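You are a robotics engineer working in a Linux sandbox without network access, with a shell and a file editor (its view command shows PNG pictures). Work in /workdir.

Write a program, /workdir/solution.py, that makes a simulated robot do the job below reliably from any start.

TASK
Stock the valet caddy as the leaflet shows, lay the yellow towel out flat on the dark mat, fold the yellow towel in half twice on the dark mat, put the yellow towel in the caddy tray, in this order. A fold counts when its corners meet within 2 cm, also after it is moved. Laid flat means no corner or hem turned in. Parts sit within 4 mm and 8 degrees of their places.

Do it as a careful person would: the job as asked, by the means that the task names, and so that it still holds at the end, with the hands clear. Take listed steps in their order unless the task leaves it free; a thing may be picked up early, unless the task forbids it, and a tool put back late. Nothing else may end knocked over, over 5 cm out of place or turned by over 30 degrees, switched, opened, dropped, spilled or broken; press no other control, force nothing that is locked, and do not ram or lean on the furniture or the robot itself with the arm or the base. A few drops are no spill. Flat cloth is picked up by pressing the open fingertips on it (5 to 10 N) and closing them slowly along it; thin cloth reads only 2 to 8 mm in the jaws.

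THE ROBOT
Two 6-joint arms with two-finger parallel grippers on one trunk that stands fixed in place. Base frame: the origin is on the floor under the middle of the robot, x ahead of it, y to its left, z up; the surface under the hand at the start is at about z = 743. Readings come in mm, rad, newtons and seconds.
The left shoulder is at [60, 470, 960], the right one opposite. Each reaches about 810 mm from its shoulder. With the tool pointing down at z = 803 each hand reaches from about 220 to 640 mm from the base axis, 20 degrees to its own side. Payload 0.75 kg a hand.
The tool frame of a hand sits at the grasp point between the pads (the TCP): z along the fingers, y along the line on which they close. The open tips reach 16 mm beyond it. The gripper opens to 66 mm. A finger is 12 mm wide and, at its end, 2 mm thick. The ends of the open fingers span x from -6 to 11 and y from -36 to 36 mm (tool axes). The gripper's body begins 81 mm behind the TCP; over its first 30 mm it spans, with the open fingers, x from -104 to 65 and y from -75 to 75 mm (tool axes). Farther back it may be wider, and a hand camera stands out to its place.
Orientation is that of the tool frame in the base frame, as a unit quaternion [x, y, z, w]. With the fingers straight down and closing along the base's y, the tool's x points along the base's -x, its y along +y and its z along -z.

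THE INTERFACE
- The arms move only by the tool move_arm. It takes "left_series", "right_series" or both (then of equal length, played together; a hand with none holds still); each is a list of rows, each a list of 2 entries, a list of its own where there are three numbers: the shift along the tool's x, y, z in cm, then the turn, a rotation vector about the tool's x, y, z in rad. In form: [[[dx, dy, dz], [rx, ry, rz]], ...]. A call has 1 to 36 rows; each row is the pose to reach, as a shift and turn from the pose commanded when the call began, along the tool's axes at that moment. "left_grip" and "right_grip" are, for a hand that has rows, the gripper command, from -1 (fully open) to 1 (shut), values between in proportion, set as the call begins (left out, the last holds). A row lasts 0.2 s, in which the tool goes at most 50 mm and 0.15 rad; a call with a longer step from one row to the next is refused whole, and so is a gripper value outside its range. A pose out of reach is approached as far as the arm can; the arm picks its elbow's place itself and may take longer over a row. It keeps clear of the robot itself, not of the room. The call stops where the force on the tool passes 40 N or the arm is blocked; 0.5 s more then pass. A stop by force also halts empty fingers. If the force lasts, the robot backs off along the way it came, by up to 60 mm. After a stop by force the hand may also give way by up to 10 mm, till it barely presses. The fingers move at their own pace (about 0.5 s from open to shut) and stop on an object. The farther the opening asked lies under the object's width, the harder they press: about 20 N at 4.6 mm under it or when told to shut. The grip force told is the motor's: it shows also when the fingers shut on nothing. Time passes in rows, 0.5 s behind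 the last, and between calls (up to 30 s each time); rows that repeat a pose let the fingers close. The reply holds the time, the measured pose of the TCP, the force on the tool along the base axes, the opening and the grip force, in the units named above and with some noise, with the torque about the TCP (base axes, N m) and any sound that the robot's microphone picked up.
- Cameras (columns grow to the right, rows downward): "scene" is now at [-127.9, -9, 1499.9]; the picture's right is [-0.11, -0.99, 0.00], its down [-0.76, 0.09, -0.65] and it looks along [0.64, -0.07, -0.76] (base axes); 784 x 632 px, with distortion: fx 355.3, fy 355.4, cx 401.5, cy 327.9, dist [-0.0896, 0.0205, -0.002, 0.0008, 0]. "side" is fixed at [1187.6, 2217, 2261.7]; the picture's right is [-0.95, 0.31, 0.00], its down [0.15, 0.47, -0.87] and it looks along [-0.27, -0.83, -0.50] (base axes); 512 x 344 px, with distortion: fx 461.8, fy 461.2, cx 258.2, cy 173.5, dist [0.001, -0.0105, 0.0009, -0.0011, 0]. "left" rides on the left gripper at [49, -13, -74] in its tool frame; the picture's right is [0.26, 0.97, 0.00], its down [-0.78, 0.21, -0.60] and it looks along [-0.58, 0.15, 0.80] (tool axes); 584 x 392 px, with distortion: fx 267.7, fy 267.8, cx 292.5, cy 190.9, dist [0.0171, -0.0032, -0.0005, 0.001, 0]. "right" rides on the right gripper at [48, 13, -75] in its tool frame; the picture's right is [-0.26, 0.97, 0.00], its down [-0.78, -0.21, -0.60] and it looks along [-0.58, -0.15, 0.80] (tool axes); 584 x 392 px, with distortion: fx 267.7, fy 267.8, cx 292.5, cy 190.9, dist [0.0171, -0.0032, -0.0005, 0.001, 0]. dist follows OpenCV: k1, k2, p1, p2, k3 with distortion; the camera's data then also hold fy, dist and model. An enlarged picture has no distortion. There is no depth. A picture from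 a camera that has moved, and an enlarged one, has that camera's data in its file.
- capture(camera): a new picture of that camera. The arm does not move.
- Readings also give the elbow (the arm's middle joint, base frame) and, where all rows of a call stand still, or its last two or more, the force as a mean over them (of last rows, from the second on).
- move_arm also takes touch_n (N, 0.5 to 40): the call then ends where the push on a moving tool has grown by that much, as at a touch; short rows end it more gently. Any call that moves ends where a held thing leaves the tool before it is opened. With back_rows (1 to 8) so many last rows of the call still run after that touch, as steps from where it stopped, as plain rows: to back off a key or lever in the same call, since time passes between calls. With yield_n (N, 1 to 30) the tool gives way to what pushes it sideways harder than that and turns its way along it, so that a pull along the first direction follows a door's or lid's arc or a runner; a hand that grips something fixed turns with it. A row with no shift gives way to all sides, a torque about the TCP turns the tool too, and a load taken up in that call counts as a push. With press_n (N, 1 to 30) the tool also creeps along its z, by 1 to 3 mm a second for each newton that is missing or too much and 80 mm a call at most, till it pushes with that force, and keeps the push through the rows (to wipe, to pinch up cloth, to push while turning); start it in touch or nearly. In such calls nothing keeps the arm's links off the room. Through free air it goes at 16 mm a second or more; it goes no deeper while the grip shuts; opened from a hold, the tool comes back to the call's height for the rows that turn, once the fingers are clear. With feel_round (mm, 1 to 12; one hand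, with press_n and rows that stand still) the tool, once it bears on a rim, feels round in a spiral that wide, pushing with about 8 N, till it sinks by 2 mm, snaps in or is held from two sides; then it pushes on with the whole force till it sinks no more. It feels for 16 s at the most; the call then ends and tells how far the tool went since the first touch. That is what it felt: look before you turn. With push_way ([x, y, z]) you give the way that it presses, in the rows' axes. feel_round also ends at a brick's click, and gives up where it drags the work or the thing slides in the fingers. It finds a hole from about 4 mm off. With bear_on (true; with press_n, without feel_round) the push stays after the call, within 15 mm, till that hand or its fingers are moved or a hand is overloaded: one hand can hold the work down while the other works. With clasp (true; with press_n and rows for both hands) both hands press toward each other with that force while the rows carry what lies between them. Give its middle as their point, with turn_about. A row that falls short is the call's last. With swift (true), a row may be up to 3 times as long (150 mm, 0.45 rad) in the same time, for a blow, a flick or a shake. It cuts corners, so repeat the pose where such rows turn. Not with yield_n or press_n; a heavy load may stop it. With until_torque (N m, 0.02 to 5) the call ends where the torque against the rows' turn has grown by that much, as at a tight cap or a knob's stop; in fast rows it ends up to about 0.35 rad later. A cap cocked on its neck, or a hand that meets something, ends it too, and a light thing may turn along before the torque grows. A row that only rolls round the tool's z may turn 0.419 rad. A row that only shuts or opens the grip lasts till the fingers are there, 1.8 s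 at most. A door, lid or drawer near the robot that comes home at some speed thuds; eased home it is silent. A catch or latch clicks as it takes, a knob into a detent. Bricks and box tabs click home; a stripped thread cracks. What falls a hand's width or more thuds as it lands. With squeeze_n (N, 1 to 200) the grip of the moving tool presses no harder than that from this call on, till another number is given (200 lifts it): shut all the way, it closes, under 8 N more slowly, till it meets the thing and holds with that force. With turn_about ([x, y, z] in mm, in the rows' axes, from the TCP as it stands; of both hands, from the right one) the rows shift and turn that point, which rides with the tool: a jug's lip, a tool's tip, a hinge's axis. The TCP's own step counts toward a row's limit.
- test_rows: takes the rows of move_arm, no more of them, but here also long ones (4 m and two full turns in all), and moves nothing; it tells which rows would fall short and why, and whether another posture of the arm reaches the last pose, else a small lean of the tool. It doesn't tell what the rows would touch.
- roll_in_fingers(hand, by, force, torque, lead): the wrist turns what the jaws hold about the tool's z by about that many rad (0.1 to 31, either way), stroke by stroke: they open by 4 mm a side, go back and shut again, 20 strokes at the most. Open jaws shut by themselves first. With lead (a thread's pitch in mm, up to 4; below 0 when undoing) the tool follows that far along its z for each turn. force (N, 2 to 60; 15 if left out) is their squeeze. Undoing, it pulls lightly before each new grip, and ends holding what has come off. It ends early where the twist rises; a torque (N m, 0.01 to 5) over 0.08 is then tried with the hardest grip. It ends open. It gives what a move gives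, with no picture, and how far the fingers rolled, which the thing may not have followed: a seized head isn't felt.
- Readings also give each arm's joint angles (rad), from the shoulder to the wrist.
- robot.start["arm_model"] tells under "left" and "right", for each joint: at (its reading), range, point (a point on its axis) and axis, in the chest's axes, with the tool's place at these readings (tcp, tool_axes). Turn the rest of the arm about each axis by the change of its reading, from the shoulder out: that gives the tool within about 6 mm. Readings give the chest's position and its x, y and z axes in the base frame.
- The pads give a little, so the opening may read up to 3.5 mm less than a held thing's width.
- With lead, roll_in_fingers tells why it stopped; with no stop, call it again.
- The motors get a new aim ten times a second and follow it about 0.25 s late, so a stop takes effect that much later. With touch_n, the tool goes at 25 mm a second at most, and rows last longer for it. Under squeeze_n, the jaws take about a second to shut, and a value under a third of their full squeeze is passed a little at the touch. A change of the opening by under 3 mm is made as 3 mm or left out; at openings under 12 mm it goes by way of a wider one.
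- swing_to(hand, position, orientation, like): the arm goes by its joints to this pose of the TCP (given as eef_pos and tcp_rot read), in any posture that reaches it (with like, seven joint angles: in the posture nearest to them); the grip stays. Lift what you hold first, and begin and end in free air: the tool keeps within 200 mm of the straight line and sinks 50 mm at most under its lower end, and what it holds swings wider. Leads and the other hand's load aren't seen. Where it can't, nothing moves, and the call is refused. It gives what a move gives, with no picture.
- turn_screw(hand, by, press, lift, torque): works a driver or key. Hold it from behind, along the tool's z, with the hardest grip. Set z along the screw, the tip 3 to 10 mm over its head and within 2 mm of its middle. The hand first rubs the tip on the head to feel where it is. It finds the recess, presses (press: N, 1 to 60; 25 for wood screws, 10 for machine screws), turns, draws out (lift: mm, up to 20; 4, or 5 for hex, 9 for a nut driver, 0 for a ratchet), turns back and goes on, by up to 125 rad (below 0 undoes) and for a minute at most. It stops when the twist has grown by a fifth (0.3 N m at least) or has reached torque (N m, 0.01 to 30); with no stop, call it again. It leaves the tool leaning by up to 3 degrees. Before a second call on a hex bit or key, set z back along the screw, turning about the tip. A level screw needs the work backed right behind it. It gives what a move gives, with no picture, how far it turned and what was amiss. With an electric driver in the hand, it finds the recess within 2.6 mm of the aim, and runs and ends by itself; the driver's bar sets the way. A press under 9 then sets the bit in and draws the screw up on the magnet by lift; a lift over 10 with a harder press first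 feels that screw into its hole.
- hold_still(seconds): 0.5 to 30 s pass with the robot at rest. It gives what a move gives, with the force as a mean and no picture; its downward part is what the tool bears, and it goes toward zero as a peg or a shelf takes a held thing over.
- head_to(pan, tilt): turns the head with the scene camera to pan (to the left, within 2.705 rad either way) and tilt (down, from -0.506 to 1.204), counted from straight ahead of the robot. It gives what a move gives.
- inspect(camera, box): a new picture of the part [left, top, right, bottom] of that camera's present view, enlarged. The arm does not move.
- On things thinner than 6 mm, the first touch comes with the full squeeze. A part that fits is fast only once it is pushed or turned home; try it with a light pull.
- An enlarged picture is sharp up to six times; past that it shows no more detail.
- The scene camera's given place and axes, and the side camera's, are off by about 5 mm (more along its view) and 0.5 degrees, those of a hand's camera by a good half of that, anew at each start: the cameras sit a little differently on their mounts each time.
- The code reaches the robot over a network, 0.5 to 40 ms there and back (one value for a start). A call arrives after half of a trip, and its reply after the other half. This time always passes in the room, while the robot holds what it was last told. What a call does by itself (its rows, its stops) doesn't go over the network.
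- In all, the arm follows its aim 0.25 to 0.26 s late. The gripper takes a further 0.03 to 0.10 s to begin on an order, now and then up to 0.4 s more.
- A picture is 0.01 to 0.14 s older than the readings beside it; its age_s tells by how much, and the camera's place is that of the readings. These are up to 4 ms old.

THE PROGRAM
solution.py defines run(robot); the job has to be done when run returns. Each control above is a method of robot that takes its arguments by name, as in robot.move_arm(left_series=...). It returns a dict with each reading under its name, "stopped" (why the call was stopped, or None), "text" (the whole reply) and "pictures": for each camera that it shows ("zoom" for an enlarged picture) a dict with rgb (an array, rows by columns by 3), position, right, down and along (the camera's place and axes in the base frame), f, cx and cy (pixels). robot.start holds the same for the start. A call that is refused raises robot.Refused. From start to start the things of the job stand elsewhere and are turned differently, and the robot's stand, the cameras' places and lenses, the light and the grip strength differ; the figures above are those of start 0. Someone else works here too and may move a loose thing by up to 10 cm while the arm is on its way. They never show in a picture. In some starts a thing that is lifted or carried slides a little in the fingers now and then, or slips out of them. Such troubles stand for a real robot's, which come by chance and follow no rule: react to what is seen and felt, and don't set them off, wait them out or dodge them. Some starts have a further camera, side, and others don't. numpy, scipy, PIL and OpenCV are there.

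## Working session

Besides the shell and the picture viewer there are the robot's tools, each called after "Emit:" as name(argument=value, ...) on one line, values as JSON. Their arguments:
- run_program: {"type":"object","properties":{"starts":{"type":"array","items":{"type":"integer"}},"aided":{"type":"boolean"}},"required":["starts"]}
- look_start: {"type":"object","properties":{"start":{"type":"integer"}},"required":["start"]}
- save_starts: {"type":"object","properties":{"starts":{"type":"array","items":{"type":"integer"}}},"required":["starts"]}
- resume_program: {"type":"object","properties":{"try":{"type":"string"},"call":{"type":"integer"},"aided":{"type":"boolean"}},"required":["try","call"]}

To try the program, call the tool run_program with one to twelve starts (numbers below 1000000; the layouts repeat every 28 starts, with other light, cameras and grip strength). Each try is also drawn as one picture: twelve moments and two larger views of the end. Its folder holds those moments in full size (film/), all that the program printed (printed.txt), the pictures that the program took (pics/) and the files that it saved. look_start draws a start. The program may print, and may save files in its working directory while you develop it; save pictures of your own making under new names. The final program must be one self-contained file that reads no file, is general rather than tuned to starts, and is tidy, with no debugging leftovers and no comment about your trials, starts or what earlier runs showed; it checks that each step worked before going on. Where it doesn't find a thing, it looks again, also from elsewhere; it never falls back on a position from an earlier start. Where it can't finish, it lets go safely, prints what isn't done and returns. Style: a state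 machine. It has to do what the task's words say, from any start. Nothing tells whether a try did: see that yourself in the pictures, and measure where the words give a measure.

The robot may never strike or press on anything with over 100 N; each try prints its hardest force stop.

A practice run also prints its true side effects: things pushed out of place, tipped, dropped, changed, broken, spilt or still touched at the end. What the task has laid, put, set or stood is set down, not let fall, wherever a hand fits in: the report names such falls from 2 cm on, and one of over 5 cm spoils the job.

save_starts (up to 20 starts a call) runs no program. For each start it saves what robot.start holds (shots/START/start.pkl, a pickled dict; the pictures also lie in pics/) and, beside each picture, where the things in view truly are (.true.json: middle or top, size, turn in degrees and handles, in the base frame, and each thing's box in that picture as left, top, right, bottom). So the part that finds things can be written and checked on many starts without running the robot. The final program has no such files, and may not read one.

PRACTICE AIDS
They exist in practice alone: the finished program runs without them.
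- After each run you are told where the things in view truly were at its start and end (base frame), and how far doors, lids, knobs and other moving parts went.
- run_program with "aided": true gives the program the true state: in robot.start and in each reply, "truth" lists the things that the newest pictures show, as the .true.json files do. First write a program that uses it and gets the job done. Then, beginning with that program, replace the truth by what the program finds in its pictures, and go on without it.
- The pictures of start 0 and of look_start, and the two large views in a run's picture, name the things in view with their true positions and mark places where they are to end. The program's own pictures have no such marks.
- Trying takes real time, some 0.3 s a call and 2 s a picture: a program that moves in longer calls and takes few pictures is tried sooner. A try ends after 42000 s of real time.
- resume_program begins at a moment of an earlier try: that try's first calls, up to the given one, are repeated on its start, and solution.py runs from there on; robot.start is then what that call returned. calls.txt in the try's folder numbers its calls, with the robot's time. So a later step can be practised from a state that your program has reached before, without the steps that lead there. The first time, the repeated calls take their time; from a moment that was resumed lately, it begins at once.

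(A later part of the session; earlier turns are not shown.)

```bash
cd /workdir; cat src/00_head.py src/60_towel.py
```

```text
"""Stocks the valet caddy, then spreads, folds and stows the yellow towel."""
import copy
import itertools
import math
import re
from collections import Counter
from contextlib import suppress
from dataclasses import dataclass, field, replace
from enum import Enum, auto

import cv2
import numpy as np
from scipy import ndimage
from scipy.optimize import least_squares, linear_sum_assignment
from scipy.spatial.transform import Rotation

# Lengths are in mm and angles in rad, in the robot's base frame unless noted.
UP = np.array([0.0, 0.0, 1.0])
MAT_Z = 743.0
BENCH_Z = 740.0
MAT_HALF = np.array([200.0, 210.0])
WORK_AREA = np.array([[-235.0, -480.0], [200.0, 548.0]])    # the bench, from the mat's middle
DECK_X, DECK_Z = 170.0, 835.0       # front edge and top of the robot's own deck
TIP = 16.0                          # the fingertips reach this far beyond the TCP
FULL_OPENING = 66.0
TRAVEL_Z = 1010.0                   # a held bottle clears the standing ones


class Trouble(Exception):
    """A step did not work out; the state machine decides what to do about it."""


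# ---------------------------------------------------------------- seeing the towel

SIDE = 314.0
FRINGE = 3.0        # the towel's outline shows this far beyond its hems
WHOLE, HALF = SIDE + 2 * FRINGE, SIDE / 2 + 2 * FRINGE
CLOTH_Z = MAT_Z + 1.5
FAR_LEFT, NEAR_LEFT, NEAR_RIGHT, FAR_RIGHT = range(4)
NEAR_HEM, FAR_HEM = (NEAR_LEFT, NEAR_RIGHT), (FAR_LEFT, FAR_RIGHT)


@dataclass
class Corner:
    """A point of the towel's outline, the ways of its two edges, how far these run straight,
    and how little it looks like a single square corner lying flat."""
    point: np.ndarray
    ways: np.ndarray
    runs: np.ndarray
    flaw: float

    @property
    def inward(self):
        return unit(self.ways.sum(0))


def fit_line(points):
    """A point on the line through some points, and its way from the first to the last."""
    middle = points.mean(0)
    way = np.linalg.svd(points - middle, full_matrices=False)[2][0]
    return middle, way * np.sign(way @ (points[-1] - points[0]))


def crossing(first, second):
    (a, u), (b, v) = first, second
    return a + u * ((b - a) @ across(v)) / (u @ across(v) + 1e-9)


class Outline:
    """The towel from above, pieced together from views, on a grid of 1 mm around a point."""

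    def __init__(self, views, around, reach=420):
        self.views = views
        self.low = np.round(around[:2]) - reach
        grid = at(plan_grid(self.low, self.low + 2 * reach, 1.0), CLOTH_Z)
        total, weights = np.zeros(grid.shape[:2] + (2,)), np.zeros(grid.shape[:2])
        for view in views:
            rays = grid - view.origin
            steep = -unit(rays)[..., 2]
            weight = view.sees(grid) * (steep > 0.6) * (400 * steep / length(rays)) ** 6
            layers = np.dstack([likeness(view.rgb, "yellow"), view.rgb[..., 0] / towel_red(view)])
            total += weight[..., None] * view.sample(layers, grid)
            weights += weight
        yellow, self.shade = np.moveaxis(total / (weights[..., None] + 1e-9), -1, 0)
        self.seen = weights > 0
        labels, count = ndimage.label(grown(shrunk(blurred(yellow, 1.0) > 0.5, 2), 4))
        sizes = np.bincount(labels.ravel(), minlength=2)[1:]
        self.mask = ndimage.binary_fill_holes((labels == sizes.argmax() + 1) & (blurred(yellow, 1.0) > 0.5))
        self.area = float(self.mask.sum())
        self.border = np.zeros((0, 2))
        if self.area > 4000:
            contours = cv2.findContours(self.mask.astype(np.uint8), cv2.RETR_EXTERNAL, cv2.CHAIN_APPROX_NONE)[0]
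            points = ndimage.gaussian_filter1d(max(contours, key=len)[:, 0, ::-1].astype(float), 1.5, axis=0, mode="wrap")
            run = np.r_[0, np.cumsum(length(np.diff(points, axis=0)))]
            self.border = self.low + np.stack([np.interp(np.arange(run[-1]), run, c) for c in points.T], -1)

    def value(self, image, points):
        return pick(image, (np.asarray(points)[..., :2] - self.low)[..., ::-1])

    @property
    def middle(self):
        return self.low + np.argwhere(self.mask).mean(0)

    def box(self):
        """The least rectangle around the outline: its frame, turned least, and its size."""
        middle, size, degrees = cv2.minAreaRect(self.border.astype(np.float32))
        quarters = round(degrees / 90)
        return Frame(np.array(middle), math.radians(degrees - 90 * quarters)), np.roll(size, quarters)

    def quad(self):
        """Where the lines of its four edges meet: far left, near left, near right, far right."""
        frame, size = self.box()
        local, lines = frame.local(self.border) / (size / 2), []
        for axis, sign in ((0, 1), (1, 1), (0, -1), (1, -1)):
            edge = (sign * local[:, axis] > 0.6) & (np.abs(local[:, 1 - axis]) < 0.6)
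            if edge.sum() < 20:
                raise Trouble("the towel has no four edges")
            lines.append(fit_line(self.border[edge][np.argsort(local[edge, 1 - axis])]))
        return np.array([crossing(lines[i], lines[(i + 1) % 4]) for i in range(4)])

    def sides(self):
        """The lengths of its left, near, right and far edge."""
        corners = self.quad()
        return length(np.roll(corners, -1, 0) - corners)

    def raggedness(self, numbers=(0, 1, 2, 3), within=math.inf):
        """How far the outline and the lines of its four edges part at the most, within some
        distance of some of its corners."""
        corners = self.quad()
        ideal = np.linspace(corners, np.roll(corners, 1, 0), 160).reshape(-1, 2)
        gaps = length(ideal[:, None] - self.border)
        near = length(np.vstack([ideal, self.border])[:, None] - corners[list(numbers)]).min(1) < within
        return float(np.r_[gaps.min(1), gaps.min(0)][near].max())

    def flaw(self, first, second):
        """How far the edge between two of its corners is from a whole, straight hem."""
        quad = self.quad()
        return self.raggedness((first, second), SIDE / 2) + abs(length(quad[second] - quad[first]) - WHOLE) / 2

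    def hem(self, first, second):
        """Two of its corners, measured each by itself, and the way from the edge between them inward."""
        quad = self.quad()
        along = unit(quad[second] - quad[first])
        inward = across(along) * np.sign((quad.mean(0) - quad[first]) @ across(along))
        corners = [self.corner_near(quad[first], [inward, along]), self.corner_near(quad[second], [inward, -along])]
        if any(corner is None for corner in corners):
            raise Trouble("a corner of the towel is not to be seen")
        return corners, inward

    def measures(self, sides, under, over, ragged):
        """Whether it is four-sided, with its sides so little under and over some lengths."""
        try:
            excess = self.sides() - sides
        except Trouble:
            return False
        trace('measures', self.quad().mean(0), self.box()[0].yaw, excess, 'rag', self.raggedness(), 'area', self.area / SIDE ** 2)  # dev
        return excess.min() > -under and excess.max() < over and self.raggedness() < ragged

    def cut_off(self):
        """The points of the border beyond which nothing was seen."""
        return self.border[self.value(grown(~self.seen, 6), self.border) > 0.5]

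    def edge_points(self):
        """The points of the border at which the towel was seen to end."""
        return self.border[self.value(grown(~self.seen, 4), self.border) < 0.5]

    def corner_near(self, guess, ways):
        """The corner near a guess from which two edges run along these ways; None if it is not seen."""
        ways = np.array(ways)
        local = (self.edge_points() - guess) @ ways.T
        local = local[length(local) < 100]
        if len(local) < 30:
            return None
        offsets = local - local[local.sum(1).argmin()]
        edges = [(along > 8) & (along < 45) & (out < along) for out, along in (offsets.T, offsets.T[::-1])]
        if min(edge.sum() for edge in edges) < 6:
            return None
        return guess + [np.median(local[edge, axis]) for axis, edge in enumerate(edges)] @ ways

    def corners(self):
        """The outline's points, the most like a flat corner first."""
        border = self.border
        before, after = (unit(np.roll(border, k, 0) - border) for k in (22, -22))
        sharp = (before * after).sum(1) - 2 * (self.value(self.mask, border + 8 * unit(before + after)) < 0.5)
        peaks = np.nonzero((sharp == ndimage.maximum_filter1d(sharp, 41, mode="wrap")) & (sharp > -0.7))[0]
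        creases = length(np.dstack(np.gradient(blurred(self.shade, 1.5)))) * shrunk(self.mask, 6)
        found = []
        for peak in peaks:
            arms = [border[(peak + sign * np.arange(5, int(SIDE) + 20)) % len(border)] for sign in (1, -1)]
            lines = [fit_line(arm[:35]) for arm in arms]
            ways = np.array([way for _, way in lines])
            point = crossing(*lines)
            blunt = length(point - border[peak])
            if blunt > 25:
                point = border[peak]
            sector = point + np.linspace(0, 45, 23)[:, None, None] * unit(np.linspace(*ways, 15))
            crease = np.percentile(self.value(creases, sector), 95)
            unseen = self.value(grown(~self.seen, 6), sector).max()
            parts = [abs(ways[0] @ ways[1]) / 0.25, max(blunt - 2.5, 0) / 3, crease / 0.012, 9 * unseen]
            found.append(Corner(point, ways, np.array([straight_run(point, arm) for arm in arms]), float(length(parts))))
            found[-1].parts = parts  # dev
        return sorted(found, key=lambda corner: corner.flaw)

    def hems(self):
        """Each edge that runs a whole side's length from corner to corner: its flaw, its corners
        from left to right as seen from outside, and the way from it inward."""
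        for first, second in itertools.permutations(self.corners(), 2):
            along = unit(second.point - first.point)
            inward, short = across(along), abs(length(second.point - first.point) - WHOLE)
            if short < 50 and min(first.inward @ unit(inward + along), second.inward @ unit(inward - along)) > 0.85:
                bulge = length(np.linspace(first.point, second.point, 60)[:, None] - self.border).min(1).max()
                yield first.flaw + second.flaw + (short + bulge) / 8, (first.point, second.point), inward

    def is_flat(self):
        """Whether the whole towel shows, with no corner or hem turned in."""
        return (self.measures(WHOLE, 13, 10, 12.5) and self.area > 0.995 * SIDE ** 2
                and sum(flaw < 6 for flaw, _, _ in self.hems()) == 4)


def straight_run(start, points):
    """How far a row of points keeps to a straight line from its start."""
    for count in range(len(points), 10, -5):
        offsets = points[:count] - start
        if np.abs(offsets @ across(unit(offsets[-1]))).max() < 2 + 0.03 * count:
            return float(length(offsets[-1]))
    return 0.0


def towel_red(view):
    """The red of the towel where it is well lit."""
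    reds = view.rgb[..., 0][likeness(view.rgb, "yellow") > 0.5]
    return float(np.percentile(reds, 70)) if len(reds) > 50 else 200.0


def glance(rig, arm, target):
    """The towel's outline near a point, as one hand sees it from two sides."""
    views = []
    places = arm.viewpoints(at(target, CLOTH_Z), 330, HOVER_Z + 20)
    for place in [place for place in places if hands_apart(place, rig.other(arm).place) > 40][:2]:
        rig.travel(arm, place, height=HOVER_Z + 40, opening=FULL_OPENING, pause=2)
        views.append(rig.look(arm))
    keep('scan', views, around=target)  # dev
    outline = Outline(views, target)
    if len(outline.border) == 0:
        raise Trouble("the towel is not where it was laid")
    return outline


def peer(rig, arm, corner, outward, slant):
    """An enlarged view of a corner from outside, in which the edges of its layers show."""
    target, azimuth = at(corner - 20 * outward, CLOTH_Z), arm.azimuth(corner)
    for roll, lean in itertools.product((0.0, 0.6, -0.6, 1.2, -1.2), slant - np.array([0.0, 0.15, 0.3, 0.45])):
        yaw = azimuth + wrap(bearing(-outward) + roll - azimuth)
        place = arm.aimed(target, 240, yaw, -lean * outward - 0.33 * heading(yaw))
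        if arm.reaches(place) and clearance(place, FULL_OPENING, arm.obstacles) > 15:
            rig.travel(arm, place, height=HOVER_Z, opening=FULL_OPENING, pause=2)
            return rig.enlarge(arm, rig.look(arm), at(target[:2] + 60 * heading(np.arange(6)), CLOTH_Z))
    raise Trouble("a corner of the towel is not to be seen")


def scan(rig, arms, around, distance=430.0):
    """Looks down on the towel near a point till its whole outline has been seen."""
    views, target, used = [], np.array(around[:2], float), Counter()
    for _ in range(6):
        arm = min(arms, key=lambda arm: length(target - arm.shoulder[:2]))
        places = arm.viewpoints(at(target, CLOTH_Z), distance, HOVER_Z + 40)
        if not places:
            break
        if rig.other(arm) in arms:
            rig.rest(rig.other(arm))
        key = tuple(np.round(target / 80))
        rig.travel(arm, places[used[key] % len(places)], height=HOVER_Z + 40, opening=FULL_OPENING, pause=2)
        used[key] += 1
        views.append(rig.look(arm))
        outline = Outline(views, around)
        gaps = outline.cut_off()
        if len(gaps) == 0:
            keep('scan', views, around=around)  # dev
            return outline
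        farthest = gaps[length(gaps - outline.middle).argmax()]
        target = gaps[length(gaps - farthest) < 120].mean(0)
    keep('scan', views, around=around)  # dev
    raise Trouble("the towel is not to be seen whole")
```

```bash
cd /workdir; cat src/20_arm.py; cat src/80_stock.py
```

```text
# ---------------------------------------------------------------- the arms

class Arm:
    """One arm's kinematics, with its calibrated joint offsets and its joints' friction."""

    JOINTS = [0, 1, 3, 4, 5, 6]
    LAG_RISING = np.array([3.0, 10.0, 8.0, 3.0, 2.0, 4.0]) / 1000
    LAG_FALLING = np.array([-3.0, -25.0, -6.0, -3.0, -9.0, -4.0]) / 1000
    LOWEST = np.array([-2.0, -1.2, 0.55, -1.5, 0.2, -2.9])
    HIGHEST = np.array([2.0, 1.05, 2.7, 1.5, 2.1, 2.9])

    def __init__(self, name, start):
        model, chest = start["arm_model"][name], np.array(start["chest position"])
        self.name = name
        self.side = 1.0 if name == "left" else -1.0
        self.home = np.array(model["at"])[self.JOINTS]
        self.home_axes = unit(np.array(model["axis"])[self.JOINTS])
        self.home_points = np.array(model["point"])[self.JOINTS] + chest
        self.home_tcp = np.array(model["tcp"]) + chest
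        self.home_tool = Rotation.from_matrix(np.array(model["tool_axes"]).T).as_matrix()
        self.shoulder = self.home_points[1]
        self.offsets = np.zeros(6)      # true joint angles less the readings
        self.mount = np.zeros(6)        # the camera's shift and turn on its mount
        self.lag = np.zeros(6)          # commanded joint angles less the readings
        self.gains = np.ones(3)         # the camera's white balance
        self.load = None                # the part that the fingers hold
        self.obstacles = []             # the parts that stand by while it handles the towel
        self.read(start)
        self.eye_point = self.eye(View(start["pictures"][name]))[0]

    def read(self, reply):
        rough = np.array(reply[self.name + "_joint angles"])[self.JOINTS]
        self.told_point = np.array(reply[self.name + "_eef_pos"])
        self.told_axes = Rotation.from_quat(reply[self.name + "_tcp_rot"]).as_matrix()
        self.joints = self.refine(self.told_point, self.told_axes, rough)[0]
        self.width = reply[self.name + "_width"]
        self.force = np.array(reply[self.name + "_contact_force"])

    def forward(self, joints):
        """The TCP, the tool's axes and the Jacobian at these joint angles."""
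        turn, shift = np.eye(3), np.zeros(3)
        axes, points = [], []
        for axis, point, angle in zip(self.home_axes, self.home_points, joints - self.home):
            axes.append(turn @ axis)
            points.append(turn @ point + shift)
            turn = turn @ turned(axis * angle)
            shift = points[-1] - turn @ point
        tcp = turn @ self.home_tcp + shift
        jacobian = np.hstack([np.cross(axes, tcp - np.array(points)), axes]).T
        return tcp, turn @ self.home_tool, jacobian

    def refine(self, point, axes, joints):
        for _ in range(20):
            tcp, tool, jacobian = self.forward(joints)
            error = np.r_[point - tcp, turn_of(axes @ tool.T)]
            if length(error[:3]) < 0.05 and length(error[3:]) < 2e-4:
                return joints, True
            step = np.linalg.lstsq(jacobian, error, rcond=None)[0]
            joints = joints + step * min(1.0, 0.5 / np.abs(step).max())
        return joints, False

    def azimuth(self, point):
        return bearing(point[:2] - self.shoulder[:2])

    def solve(self, place, slack=0.0):
        """The joint readings that truly put the tool at a place; None if it is out of reach."""
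        axes = place.axes
        wrist = place.point - length(self.home_tcp - self.home_points[4]) * axes[:, 2]
        if length(wrist - self.shoulder) > length(np.diff(self.home_points[[1, 2, 4]], axis=0)).sum():
            return None
        azimuth = self.azimuth(wrist)
        seed = np.array([-self.side * azimuth, 0.3, 1.3, 0.0, 1.2, self.side * (place.yaw - azimuth)])
        joints, found = self.refine(place.point, axes, seed)
        joints = joints - self.offsets
        within = np.all(joints > self.LOWEST - slack) and np.all(joints < self.HIGHEST + slack)
        return joints if found and within else None

    def reaches(self, *places):
        return all(self.solve(place) is not None for place in places)

    @property
    def place(self):
        """Where the tool truly is."""
        tcp, axes, _ = self.forward(self.joints + self.offsets)
        lean = unit(axes[:2, 2]) * math.acos(np.clip(-axes[2, 2], -1, 1))
        upright = turned([-lean[1], lean[0], 0.0]) @ axes
        near = self.side * (self.joints[5] + self.joints[3] - self.joints[0])
        return Place(tcp, near + wrap(bearing(-upright[:, 0]) - near), lean)

    def lag_after(self, lag, step):
        """The friction's lag once the joints have been asked to turn by a step."""
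        share = np.clip(np.abs(step) / 0.003, 0, 1)
        falling = self.LAG_FALLING.copy()
        falling[1] *= length(self.told_point[:2] - self.shoulder[:2]) / 330
        return lag + share * (np.where(step > 0, self.LAG_RISING, falling) - lag)

    def camera(self, joints, eye, offsets, mount):
        """The true origin and axes of the hand camera; eye is its told place on the tool."""
        tcp, axes, _ = self.forward(joints + offsets)
        return tcp + axes @ (eye[0] + mount[:3]), axes @ turned(mount[3:]) @ eye[1]

    def eye(self, view):
        return self.told_axes.T @ (view.origin - self.told_point), self.told_axes.T @ view.axes

    def finger_outlines(self):
        """For each finger, points in the tool's axes whose hull encloses it."""
        half = self.width / 2
        shape = np.array([[x, y, z] for z, xs, ys in FINGER_SECTIONS for x in xs for y in ys])
        return [(shape + [0, half, 0]) * [1, side, 1] for side in (1, -1)]

    def leaning(self, point, yaw=None, most=0.7, spare=12.0):
        """The most upright place, leaning away from the shoulder, that reaches a point."""
        way = unit(point[:2] - self.shoulder[:2])
        for angle in np.arange(0.0, most + 0.01, 0.05):
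            place = Place(np.array(point, float), bearing(way) if yaw is None else yaw, way * angle)
            if self.reaches(place.shifted(at(way * spare, spare))):
                return place
        raise Trouble(f"the {self.name} hand does not reach {np.round(point)}")

    def aimed(self, target, distance, yaw, lean):
        """The place from which the camera sees a target just beyond the open fingertips."""
        axes = Place(target, yaw, lean).axes
        return Place(target - axes @ (self.eye_point + distance * SIGHT_LINE), yaw, lean)

    def viewpoints(self, target, distance, lowest):
        """Places from which to look down on a target, the best first and each from another side."""
        azimuth, found = self.azimuth(target), []
        for roll in (0.0, 0.8, -0.8, 1.6, -1.6, 2.4, -2.4):
            for outward in np.arange(0.0, 0.9, 0.1):
                lean = outward * heading(azimuth) - 0.3 * heading(azimuth + roll)
                place = self.aimed(target, distance, azimuth + roll, lean)
                if place.point[2] > lowest and self.reaches(place, self.aimed(target, distance, azimuth + roll, 0.9 * lean)):
                    found.append((outward + 0.05 * abs(place.yaw - self.place.yaw), place))
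                    break
        return [place for _, place in sorted(found, key=lambda pair: pair[0])]

    def within_reach(self, place):
        """A place in free air, leaning further out or in if that is needed to reach it."""
        way = unit(place.point[:2] - self.shoulder[:2])
        for angle in sorted(0.05 * np.arange(-10, 29), key=lambda angle: abs(angle - 0.01)):
            leant = replace(place, lean=place.lean + way * angle)
            if self.reaches(leant, leant.shifted(at(way * 8, 0.0))):
                return leant
        raise Trouble(f"the {self.name} hand does not reach {np.round(place.point)}")


FELL_SHORT = "a hand fell short"
SIGHT_LINE = np.array([-0.32, 0.0, 0.947])      # in the tool's axes
# A finger's cross sections in the tool's axes: z, its extent in x, and in y beyond the pad.
FINGER_SECTIONS = [(17.0, (-5.0, 7.0), (0.0, 3.0)),
                   (-14.0, (-8.0, 15.0), (0.0, 14.0)),
                   (-36.0, (-11.0, 17.0), (0.0, 38.0)),
                   (-70.0, (-16.0, 15.0), (0.0, 36.0))]
# The gripper's body as boxes in the tool's axes: its rail, its motor, its stalk and the camera.
BODY = np.array([[[-25.0, -75.0, -111.0], [42.0, 75.0, -81.0]],
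                 [[-28.0, -40.0, -170.0], [28.0, 40.0, -111.0]],
                 [[-104.0, -25.0, -150.0], [-28.0, 25.0, -95.0]],
                 [[35.0, -25.0, -90.0], [65.0, 25.0, -62.0]]])
BODY_POINTS = np.array([point for box in BODY for point in itertools.product(*np.linspace(*box, 6).T)])


def hands_apart(first, second):
    """The gap between the bodies of two hands at their places."""
    points = np.vstack([a.local(b.world(BODY_POINTS)) for a, b in ((first, second), (second, first))])[:, None]
    return float(length(np.maximum(BODY[:, 0] - points, points - BODY[:, 1]).clip(0)).min())


class Rig:
    """The robot's controls in terms of true places."""

    def __init__(self, robot):
        self.robot = robot
        self.left, self.right = self.arms = [Arm(name, robot.start) for name in ("left", "right")]

    def other(self, arm):
        return self.right if arm is self.left else self.left

    def _read(self, reply):
        for arm in self.arms:
            arm.read(reply)
        return reply

    def wait(self, seconds):
        self._read(self.robot.hold_still(seconds=seconds))

    @staticmethod
    def _steps(paths, speed):
        """The paths cut into rows, with the same number of rows for each arm."""
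        steps = {arm: [] for arm in paths}
        starts = {arm: arm.place for arm in paths}
        for goals in zip(*paths.values()):
            goals = dict(zip(paths, goals))
            count = max(max(length(goal.point - starts[arm].point),
                            330 * length(turn_of(goal.axes @ starts[arm].axes.T)),
                            330 * abs(goal.yaw - starts[arm].yaw))
                        for arm, goal in goals.items()) / (0.2 * speed)
            count = max(1, math.ceil(count))
            for arm, goal in goals.items():
                steps[arm] += [starts[arm].toward(goal, (i + 1) / count) for i in range(count)]
            starts = goals
        return steps

    def _keep_apart(self, ways):
        now = {arm: arm.place for arm in self.arms}
        least = min(5.0, hands_apart(*now.values()) - 2)
        for places in zip(*ways.values()):
            if hands_apart(*{**now, **dict(zip(ways, places))}.values()) < least:
                raise Trouble("the hands would meet")

    def move(self, paths, speed=200.0, opening=None, pause=0, **options):
        """Takes each arm through its places (mm a second); returns why it stopped, or None."""
        paths = {arm: path if isinstance(path, list) else [path] for arm, path in paths.items()}
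        plans, ways = {}, self._steps(paths, speed)
        self._keep_apart(ways)
        for arm, steps in ways.items():
            plans[arm] = [arm.solve(step, slack=0.1) for step in steps + steps[-1:] * pause]
            if any(joints is None for joints in plans[arm]):
                raise Trouble(f"a way is out of the {arm.name} hand's reach")
        first, count = 0, len(next(iter(plans.values())))
        while first < count:
            call = dict(options)
            lags = {}
            for arm, plan in plans.items():
                call[arm.name + "_series"], lags[arm] = self._rows(arm, plan[first:first + 36])
            stopped = self._call(call, plans, opening)
            for arm, lag in lags.items():
                arm.lag = lag * (0.0 if stopped else 1.0)
            brushed = re.search(r"row (\d+).*left the tool", stopped or "")
            if stopped and (not brushed or any(arm.load for arm in plans)):
                return stopped
            first += max(1, int(brushed[1]) - 1) if brushed else 36     # cloth that slides off is no hindrance
        short = any(length(arm.place.point - path[-1].point) > 25 for arm, path in paths.items())
        return FELL_SHORT if short else None

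    @staticmethod
    def _rows(arm, plan):
        """Rows that lead the joints by their friction's lag, and the lag at their end."""
        origin, axes, _ = arm.forward(arm.joints + arm.lag)
        rows, lag, last = [], arm.lag, arm.joints
        shift, turn = np.zeros(3), np.eye(3)
        for joints in plan:
            lag, last = arm.lag_after(lag, joints - last), joints
            tcp, tool, _ = arm.forward(joints + lag)
            step, swing = axes.T @ (tcp - origin) - shift, turn_of(turn.T @ axes.T @ tool)
            share = 1 / max(1.0, length(step) / 49, length(swing) / 0.147)
            shift, turn = shift + share * step, turn @ turned(share * swing)
            rows.append([(shift / 10).tolist(), turn_of(turn).tolist()])
        return rows, lag

    def _call(self, call, arms, opening):
        if opening is not None:
            for arm in arms:
                call[arm.name + "_grip"] = float(np.clip(1 - 2 * opening / FULL_OPENING, -1, 1))
        try:
            return self._read(self.robot.move_arm(**call))["stopped"]
        except self.robot.Refused as refusal:
            raise Trouble(f"a move was refused: {refusal}") from None

    def allows(self, arm, place):
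        """Whether the robot lets a hand go straight to a place, which may be near its own deck."""
        origin, axes, _ = arm.forward(arm.joints + arm.lag)
        joints = arm.solve(place, slack=0.1)
        if joints is None:
            return False
        tcp, tool, _ = arm.forward(joints)
        row = [(axes.T @ (tcp - origin) / 10).tolist(), turn_of(axes.T @ tool).tolist()]
        return "fall short" not in self.robot.test_rows(**{arm.name + "_series": [row]})["text"]

    def stay(self, arms, rows=1, opening=None, **options):
        """Rows that stand still, to work the fingers or to press."""
        call = {arm.name + "_series": [[[0, 0, 0], [0, 0, 0]]] * rows for arm in arms}
        return self._call({**call, **options}, arms, opening)

    def press(self, shifts, force, rows, opening=None, **options):
        """Presses hands down while each slides by its shift in all but the last two rows."""
        call, shares = {"press_n": force}, np.minimum(np.arange(1, rows + 1) / (rows - 2), 1.0)
        for arm, shift in shifts.items():
            step = at(shift, 0.0) @ arm.told_axes
            call[arm.name + "_series"] = [[(share * step / 10).tolist(), [0, 0, 0]] for share in shares]
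        call["push_way"] = unit(sum(-UP @ arm.told_axes for arm in shifts)).tolist()
        return self._call({**call, **options}, list(shifts), opening)

    def go(self, paths, **options):
        """A move that has to reach its end."""
        stopped = self.move(paths, **options)
        if stopped == FELL_SHORT:       # as after pressing, which leaves the command deep under the hand
            stopped = self.move({arm: path[-1] if isinstance(path, list) else path for arm, path in paths.items()}, **options)
        if stopped:
            raise Trouble(f"a move ended early: {stopped}")

    def settle(self, arm, goal, spot=np.zeros(3), within=1.0, tries=3):
        """Corrects sideways until a spot that rides with the tool stands where the goal has it."""
        for _ in range(tries):
            here = arm.place
            miss = (goal.world(spot) - here.world(spot))[:2]
            trace('  settle', miss, here.point[2] - goal.point[2], length(here.lean - goal.lean) * 1000)  # dev
            if length(miss) < within:
                return
            self.go({arm: here.shifted(at(0.8 * miss, -0.7))}, pause=3)

    def travel(self, arm, goal, height=TRAVEL_Z, **options):
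        """Goes up, over and down to a place."""
        here = arm.place
        path = [goal]
        if goal.point[2] < height - 5:
            path.insert(0, arm.within_reach(goal.at_height(height)))
        if here.point[2] < height - 15:
            path.insert(0, arm.within_reach(here.at_height(height)))
        self.go({arm: path}, **options)

    def step_clear(self, arm):
        """Takes a hand a step away from the other, in the best way that is free."""
        there = self.other(arm).place
        steps = [arm.place.shifted(at(90 * way, 25.0)) for way in heading(arm.side * np.linspace(0, math.pi, 7))]
        for step in sorted(steps, key=lambda step: -hands_apart(step, there)):
            with suppress(Trouble):
                if clearance(arm.within_reach(step), arm.width, arm.obstacles) > 5:
                    return self.go({arm: arm.within_reach(step)})

    def rest(self, arm):
        """Draws a hand back to its own side, out of the other's way."""
        goal = Place(at(arm.shoulder[:2] + [270.0, 0.0], TRAVEL_Z + 40), 0.0)
        if hands_apart(arm.place.at_height(self.other(arm).place.point[2]), self.other(arm).place) < 60:
            self.step_clear(arm)
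        if length(arm.place.point - goal.point) > 60:
            self.travel(arm, goal)

    def _true_view(self, arm, picture):
        view = View(picture)
        view.rgb = cv2.transform(view.rgb, np.diag(arm.gains))
        view.joints, view.eye = arm.joints, arm.eye(view)
        view.origin, view.axes = arm.camera(arm.joints, view.eye, arm.offsets, arm.mount)
        return view.behind([arm.place.world(outline) for outline in arm.finger_outlines()])

    def look(self, arm):
        return self._true_view(arm, self.robot.capture(camera=arm.name)["pictures"][arm.name])

    def enlarge(self, arm, view, points, margin=0.0):
        """An enlarged picture of the part of a present view that holds the points."""
        pixels = view.project(points).reshape(-1, 2)
        low = np.clip(pixels.min(0) - margin, 0, view.size - 12)
        high = np.clip(pixels.max(0) + margin, low + 10, view.size - 1)
        reply = self.robot.inspect(camera=arm.name, box=[int(v) for v in (*low, *high)])
        return self._true_view(arm, reply["pictures"]["zoom"])


# ---------------------------------------------------------------- the job

class State(Enum):
    CALIBRATE = auto()
    READ_LEAFLET = auto()
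    FIND_CADDY = auto()
    FIND_PARTS = auto()
    NEXT_PART = auto()
    HAND_OVER = auto()
    SEAT_PART = auto()
    CHECK_STOCK = auto()
    FIND_TOWEL = auto()
    DRAW_OUT = auto()
    DOUBLE = auto()
    TAKE_SECOND = auto()
    OPEN_OUT = auto()
    SPREAD = auto()
    TURN_BACK = auto()
    FOLD_ONCE = auto()
    FOLD_AGAIN = auto()
    STOW = auto()
    CHECK_TRAY = auto()
    DONE = auto()


class Stocking:
    """The states that find the bench's things and stock the caddy."""

    def __init__(self, robot):
        self.rig = Rig(robot)
        self.first_views = [View(picture) for name, picture in robot.start["pictures"].items() if name != "side"]
        self.failures = Counter()
        self.mat = self.caddy = self.layout = self.part = None
        self.feet = {}          # where the parts stand that are not yet in the caddy
        self.seated = []

    def standing(self, but=None):
        loose = [(part.shape, foot) for part, foot in self.feet.items() if part is not but]
        return loose + [(part.shape, self.seat_of(part)) for part in self.seated]

    def seat_of(self, part):
        return at(self.caddy.world(self.layout[part]), HOLE_Z)

    def level_at(self, xy):
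        return MAT_Z if np.all(np.abs(self.mat.local(xy)) < MAT_HALF) else BENCH_Z

    def looks(self, arm, targets, distance, turn=0):
        """Views down on some points; each further turn takes them from another side."""
        views = []
        for target in targets:
            places = arm.viewpoints(target, distance, HOVER_Z + 40)
            if places:
                self.rig.travel(arm, places[turn % len(places)], height=HOVER_Z + 40,
                                opening=FULL_OPENING, pause=2)
                views.append(self.rig.look(arm))
        return views

    def calibrate(self):
        rig, turn = self.rig, self.failures[State.CALIBRATE]
        mat = self.mat or rough_mat(self.first_views)
        middle = mat.origin if mat else rig.left.shoulder[:2] * [1, 0] + [400.0, 0.0]
        for arm in rig.arms:
            rig.rest(arm)
        shots = [shot for arm in rig.arms for shot in survey(rig, arm, middle, 1 - 0.06 * turn)]
        self.mat = rough_mat([view for _, view in shots])
        if self.mat is None:
            raise Trouble("the mat is not to be seen")
        self.mat, misfit = calibrate(rig, self.mat, shots)
        trace('cal', self.mat.origin, self.mat.yaw * 1000, misfit)  # dev
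        keep('cal', dict(mat=self.mat, L=(rig.left.offsets, rig.left.mount), R=(rig.right.offsets, rig.right.mount)))  # dev
        if misfit > 0.6:
            raise Trouble("the pictures of the mat do not agree")
        for arm in rig.arms:
            balance_white(arm, self.mat, [view for own, view in shots if own is arm])
        return State.READ_LEAFLET

    def read_leaflet(self):
        rig, arm, turn = self.rig, self.rig.right, self.failures[State.READ_LEAFLET]
        for sideways in (-200, -80, -320, 40, 160):
            target = at(self.mat.world([MAT_HALF[0] + 90, sideways - 30 * turn]), 850.0 - 20 * turn)
            place = arm.aimed(target, 400, 0.0, np.array([0.7 - 0.1 * turn, 0.0]))
            if not arm.reaches(place):
                continue
            rig.go({arm: place}, opening=FULL_OPENING, pause=2)
            view = rig.look(arm)
            keep('leaf', view)  # dev
            for corners in caddy_drawings(view)[:3]:
                close = rig.enlarge(arm, view, view.origin + 400 * view.sight(corners) @ view.axes.T, 8)
                keep('leafz', close)  # dev
                for outline in caddy_drawings(close)[:2]:
                    self.layout = read_drawing(close, outline)
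                    if self.layout:
                        trace('leaflet', sideways, [self.layout[part][0] for part in PARTS])  # dev
                        return State.FIND_CADDY
        raise Trouble("the leaflet could not be read")

    def refined_caddy(self, view, caddy):
        for part in self.seated:
            view = without(view, part.shape, at(caddy.world(self.layout[part]), HOLE_Z))
        return measure_caddy(view, caddy, [self.layout[part] for part in self.seated])

    def locate_caddy(self, turn=0):
        arm, views = self.rig.right, []
        around = self.caddy.origin if self.caddy else self.mat.world([0.0, -2 * MAT_HALF[1]])
        for shift in ([0, 0], [0, -150], [120, 0], [-100, 0], [0, 150]):
            views += self.looks(arm, [at(around + shift, BLOCK_Z)], 420, turn)
            caddy, sure = find_caddy(views, around - 250, around + 250)
            trace('caddy', sure, caddy and caddy.origin)  # dev
            if sure > 0.45:
                for view in self.looks(arm, [at(caddy.world(BLOCK.mean(0)), BLOCK_Z)], 330, turn):
                    views.append(view)
                    caddy = find_caddy([view], caddy.origin - 30, caddy.origin + 30)[0] or caddy
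                    caddy = self.refined_caddy(view, caddy)
                    if caddy:
                        self.caddy = caddy
                        return view
        raise Trouble("the caddy is not to be seen")

    def find_caddy(self):
        self.locate_caddy(self.failures[State.FIND_CADDY])
        self.rig.rest(self.rig.right)
        return State.FIND_PARTS

    def find_parts(self):
        rig, turn = self.rig, sum(self.failures.values())
        wanted = [part for part in PARTS if part not in self.seated]
        low, high = self.mat.origin + WORK_AREA
        holes = [at(self.seat_of(part)[:2] + part.shape.radius * heading(np.arange(7)), BLOCK_Z) for part in wanted]
        views = []
        for arm, rows, least in ((rig.left, (480, 330), 0.45), (rig.left, (180, 40), 0.4),
                                 (rig.right, (-100, -350), 0.3)):
            rig.rest(rig.other(arm))
            spots = [[-130, rows[1]], [-130, rows[0]], [20, rows[0]], [20, rows[1]]]
            views += [view.behind(holes) for view in self.looks(arm, at(self.mat.world(spots), 800.0), 360, turn)]
            found = find_parts(views, wanted, low, high)
            keep('items', views)  # dev
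            trace('parts', *[(part.colour, xy, sure) for part, (xy, sure) in found.items()])  # dev
            self.feet = {part: at(xy, self.level_at(xy)) for part, (xy, sure) in found.items() if sure > least}
            if len(self.feet) == len(wanted) and (turn == 0 or arm is rig.right):
                return State.NEXT_PART
        raise Trouble("not all parts are to be seen")

    def next_part(self):
        if not self.feet:
            return State.CHECK_STOCK
        middle = self.handover_spot()
        self.part = min(self.feet, key=lambda part: (part.shape is STICK, self.layout[part][0] != 0,
                                                     length(self.feet[part] - middle)))
        near = length(self.feet[self.part][:2] - self.rig.right.shoulder[:2]) < 570
        return State.SEAT_PART if near else State.HAND_OVER

    def handover_spot(self, part=None):
        """A free spot on the mat, as near to both shoulders as may be."""
        spots = self.mat.world(plan_grid(30 - MAT_HALF, MAT_HALF - 29, 10.0).reshape(-1, 2))
        cost = np.max([length(spots - arm.shoulder[:2]) for arm in self.rig.arms], 0)
        cost += 2 * np.maximum(DECK_X + 125 - spots[:, 0], 0)
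        for _, foot in self.standing(but=part) if part else []:
            cost += 3 * np.maximum(90 - length(spots - foot[:2]), 0)
        return at(spots[cost.argmin()], MAT_Z)

    def hand_over(self):
        rig, part = self.rig, self.part
        standing = self.standing(but=part)
        rig.rest(rig.right)
        pick_up(rig, rig.left, part, self.feet[part], grips(part), standing)
        self.feet[part] = set_down(rig, rig.left, self.handover_spot(part), standing)
        return State.SEAT_PART

    def seat_part(self):
        rig, arm, part = self.rig, self.rig.right, self.part
        rig.rest(rig.left)
        standing = self.standing(but=part)
        load = best_grip(rig, arm, grips(part), self.seat_of(part), standing)[0]
        pick_up(rig, arm, part, self.feet[part], [load], standing)
        yaw = best_grip(rig, arm, [arm.load], self.seat_of(part), standing)[1].yaw
        peek = 7 * heading(yaw)     # so that the hole shows beside the held part
        carry(rig, arm, at(self.seat_of(part)[:2] + peek, BLOCK_Z + 30), yaw, standing)
        for attempt in range(3):
            view = check_load(rig, arm, play=3.0 if attempt else 1.2)
            view = without(view, part.shape, arm.place.world(arm.load.foot))
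            caddy = self.refined_caddy(view, self.caddy)
            if caddy is None:
                raise Trouble("the caddy is not where it was")
            trace('  caddy moved', caddy.origin - self.caddy.origin, (caddy.yaw - self.caddy.yaw) * 1000)  # dev
            self.caddy = caddy
            nudge = 1.5 * (attempt > 0) * heading(2.4 * (attempt + 2 * self.failures[State.SEAT_PART]))
            if sink_into(rig, arm, self.seat_of(part)[:2] + nudge, yaw):
                release(rig, arm)
                report(part)  # dev
                del self.feet[part]
                self.seated.append(part)
                return State.NEXT_PART if self.in_its_hole(rig.look(arm), part) else State.CHECK_STOCK
            rig.go({arm: [arm.load.place(at(self.seat_of(part)[:2] + shift, BLOCK_Z + 25), yaw)
                          for shift in (0.0, peek)]}, speed=50, pause=2)
        raise Trouble(f"the {part.name} does not go into its hole")

    def in_its_hole(self, view, part):
        seat = self.seat_of(part)
        sure = find_parts([view], [part], seat[:2] - 6, seat[:2] + 6, HOLE_Z)[part][1]
        trace('  seated', part.colour, sure)  # dev
        return sure > 0.35

    def check_stock(self):
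        """Looks at the caddy, and again from other sides at each part that does not show in its hole."""
        arm = self.rig.right
        view = self.locate_caddy(self.failures[State.CHECK_STOCK])
        keep('stock', view, caddy=self.caddy)  # dev
        missing = []
        for part in self.seated:
            top = self.seat_of(part) + part.shape.height * UP
            closer = (other for turn in range(4) for other in self.looks(arm, [top], 240, turn))
            if not any(self.in_its_hole(seen, part) for seen in itertools.chain([view], closer)):
                missing.append(part)
        self.rig.rest(arm)
        self.seated = [part for part in self.seated if part not in missing]
        if missing:
            raise Trouble(f"the {missing[0].name} does not stand in its hole")
        return State.FIND_TOWEL if len(self.seated) == len(PARTS) else State.FIND_PARTS

    def let_go(self):
        """Stands a held part on the mat and raises both hands."""
        for arm in self.rig.arms:
            arm.load = arm.load and felt_load(arm)
            if arm.load:
                self.feet[self.part] = set_down(self.rig, arm, self.handover_spot(self.part),
                                                self.standing(but=self.part))
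```

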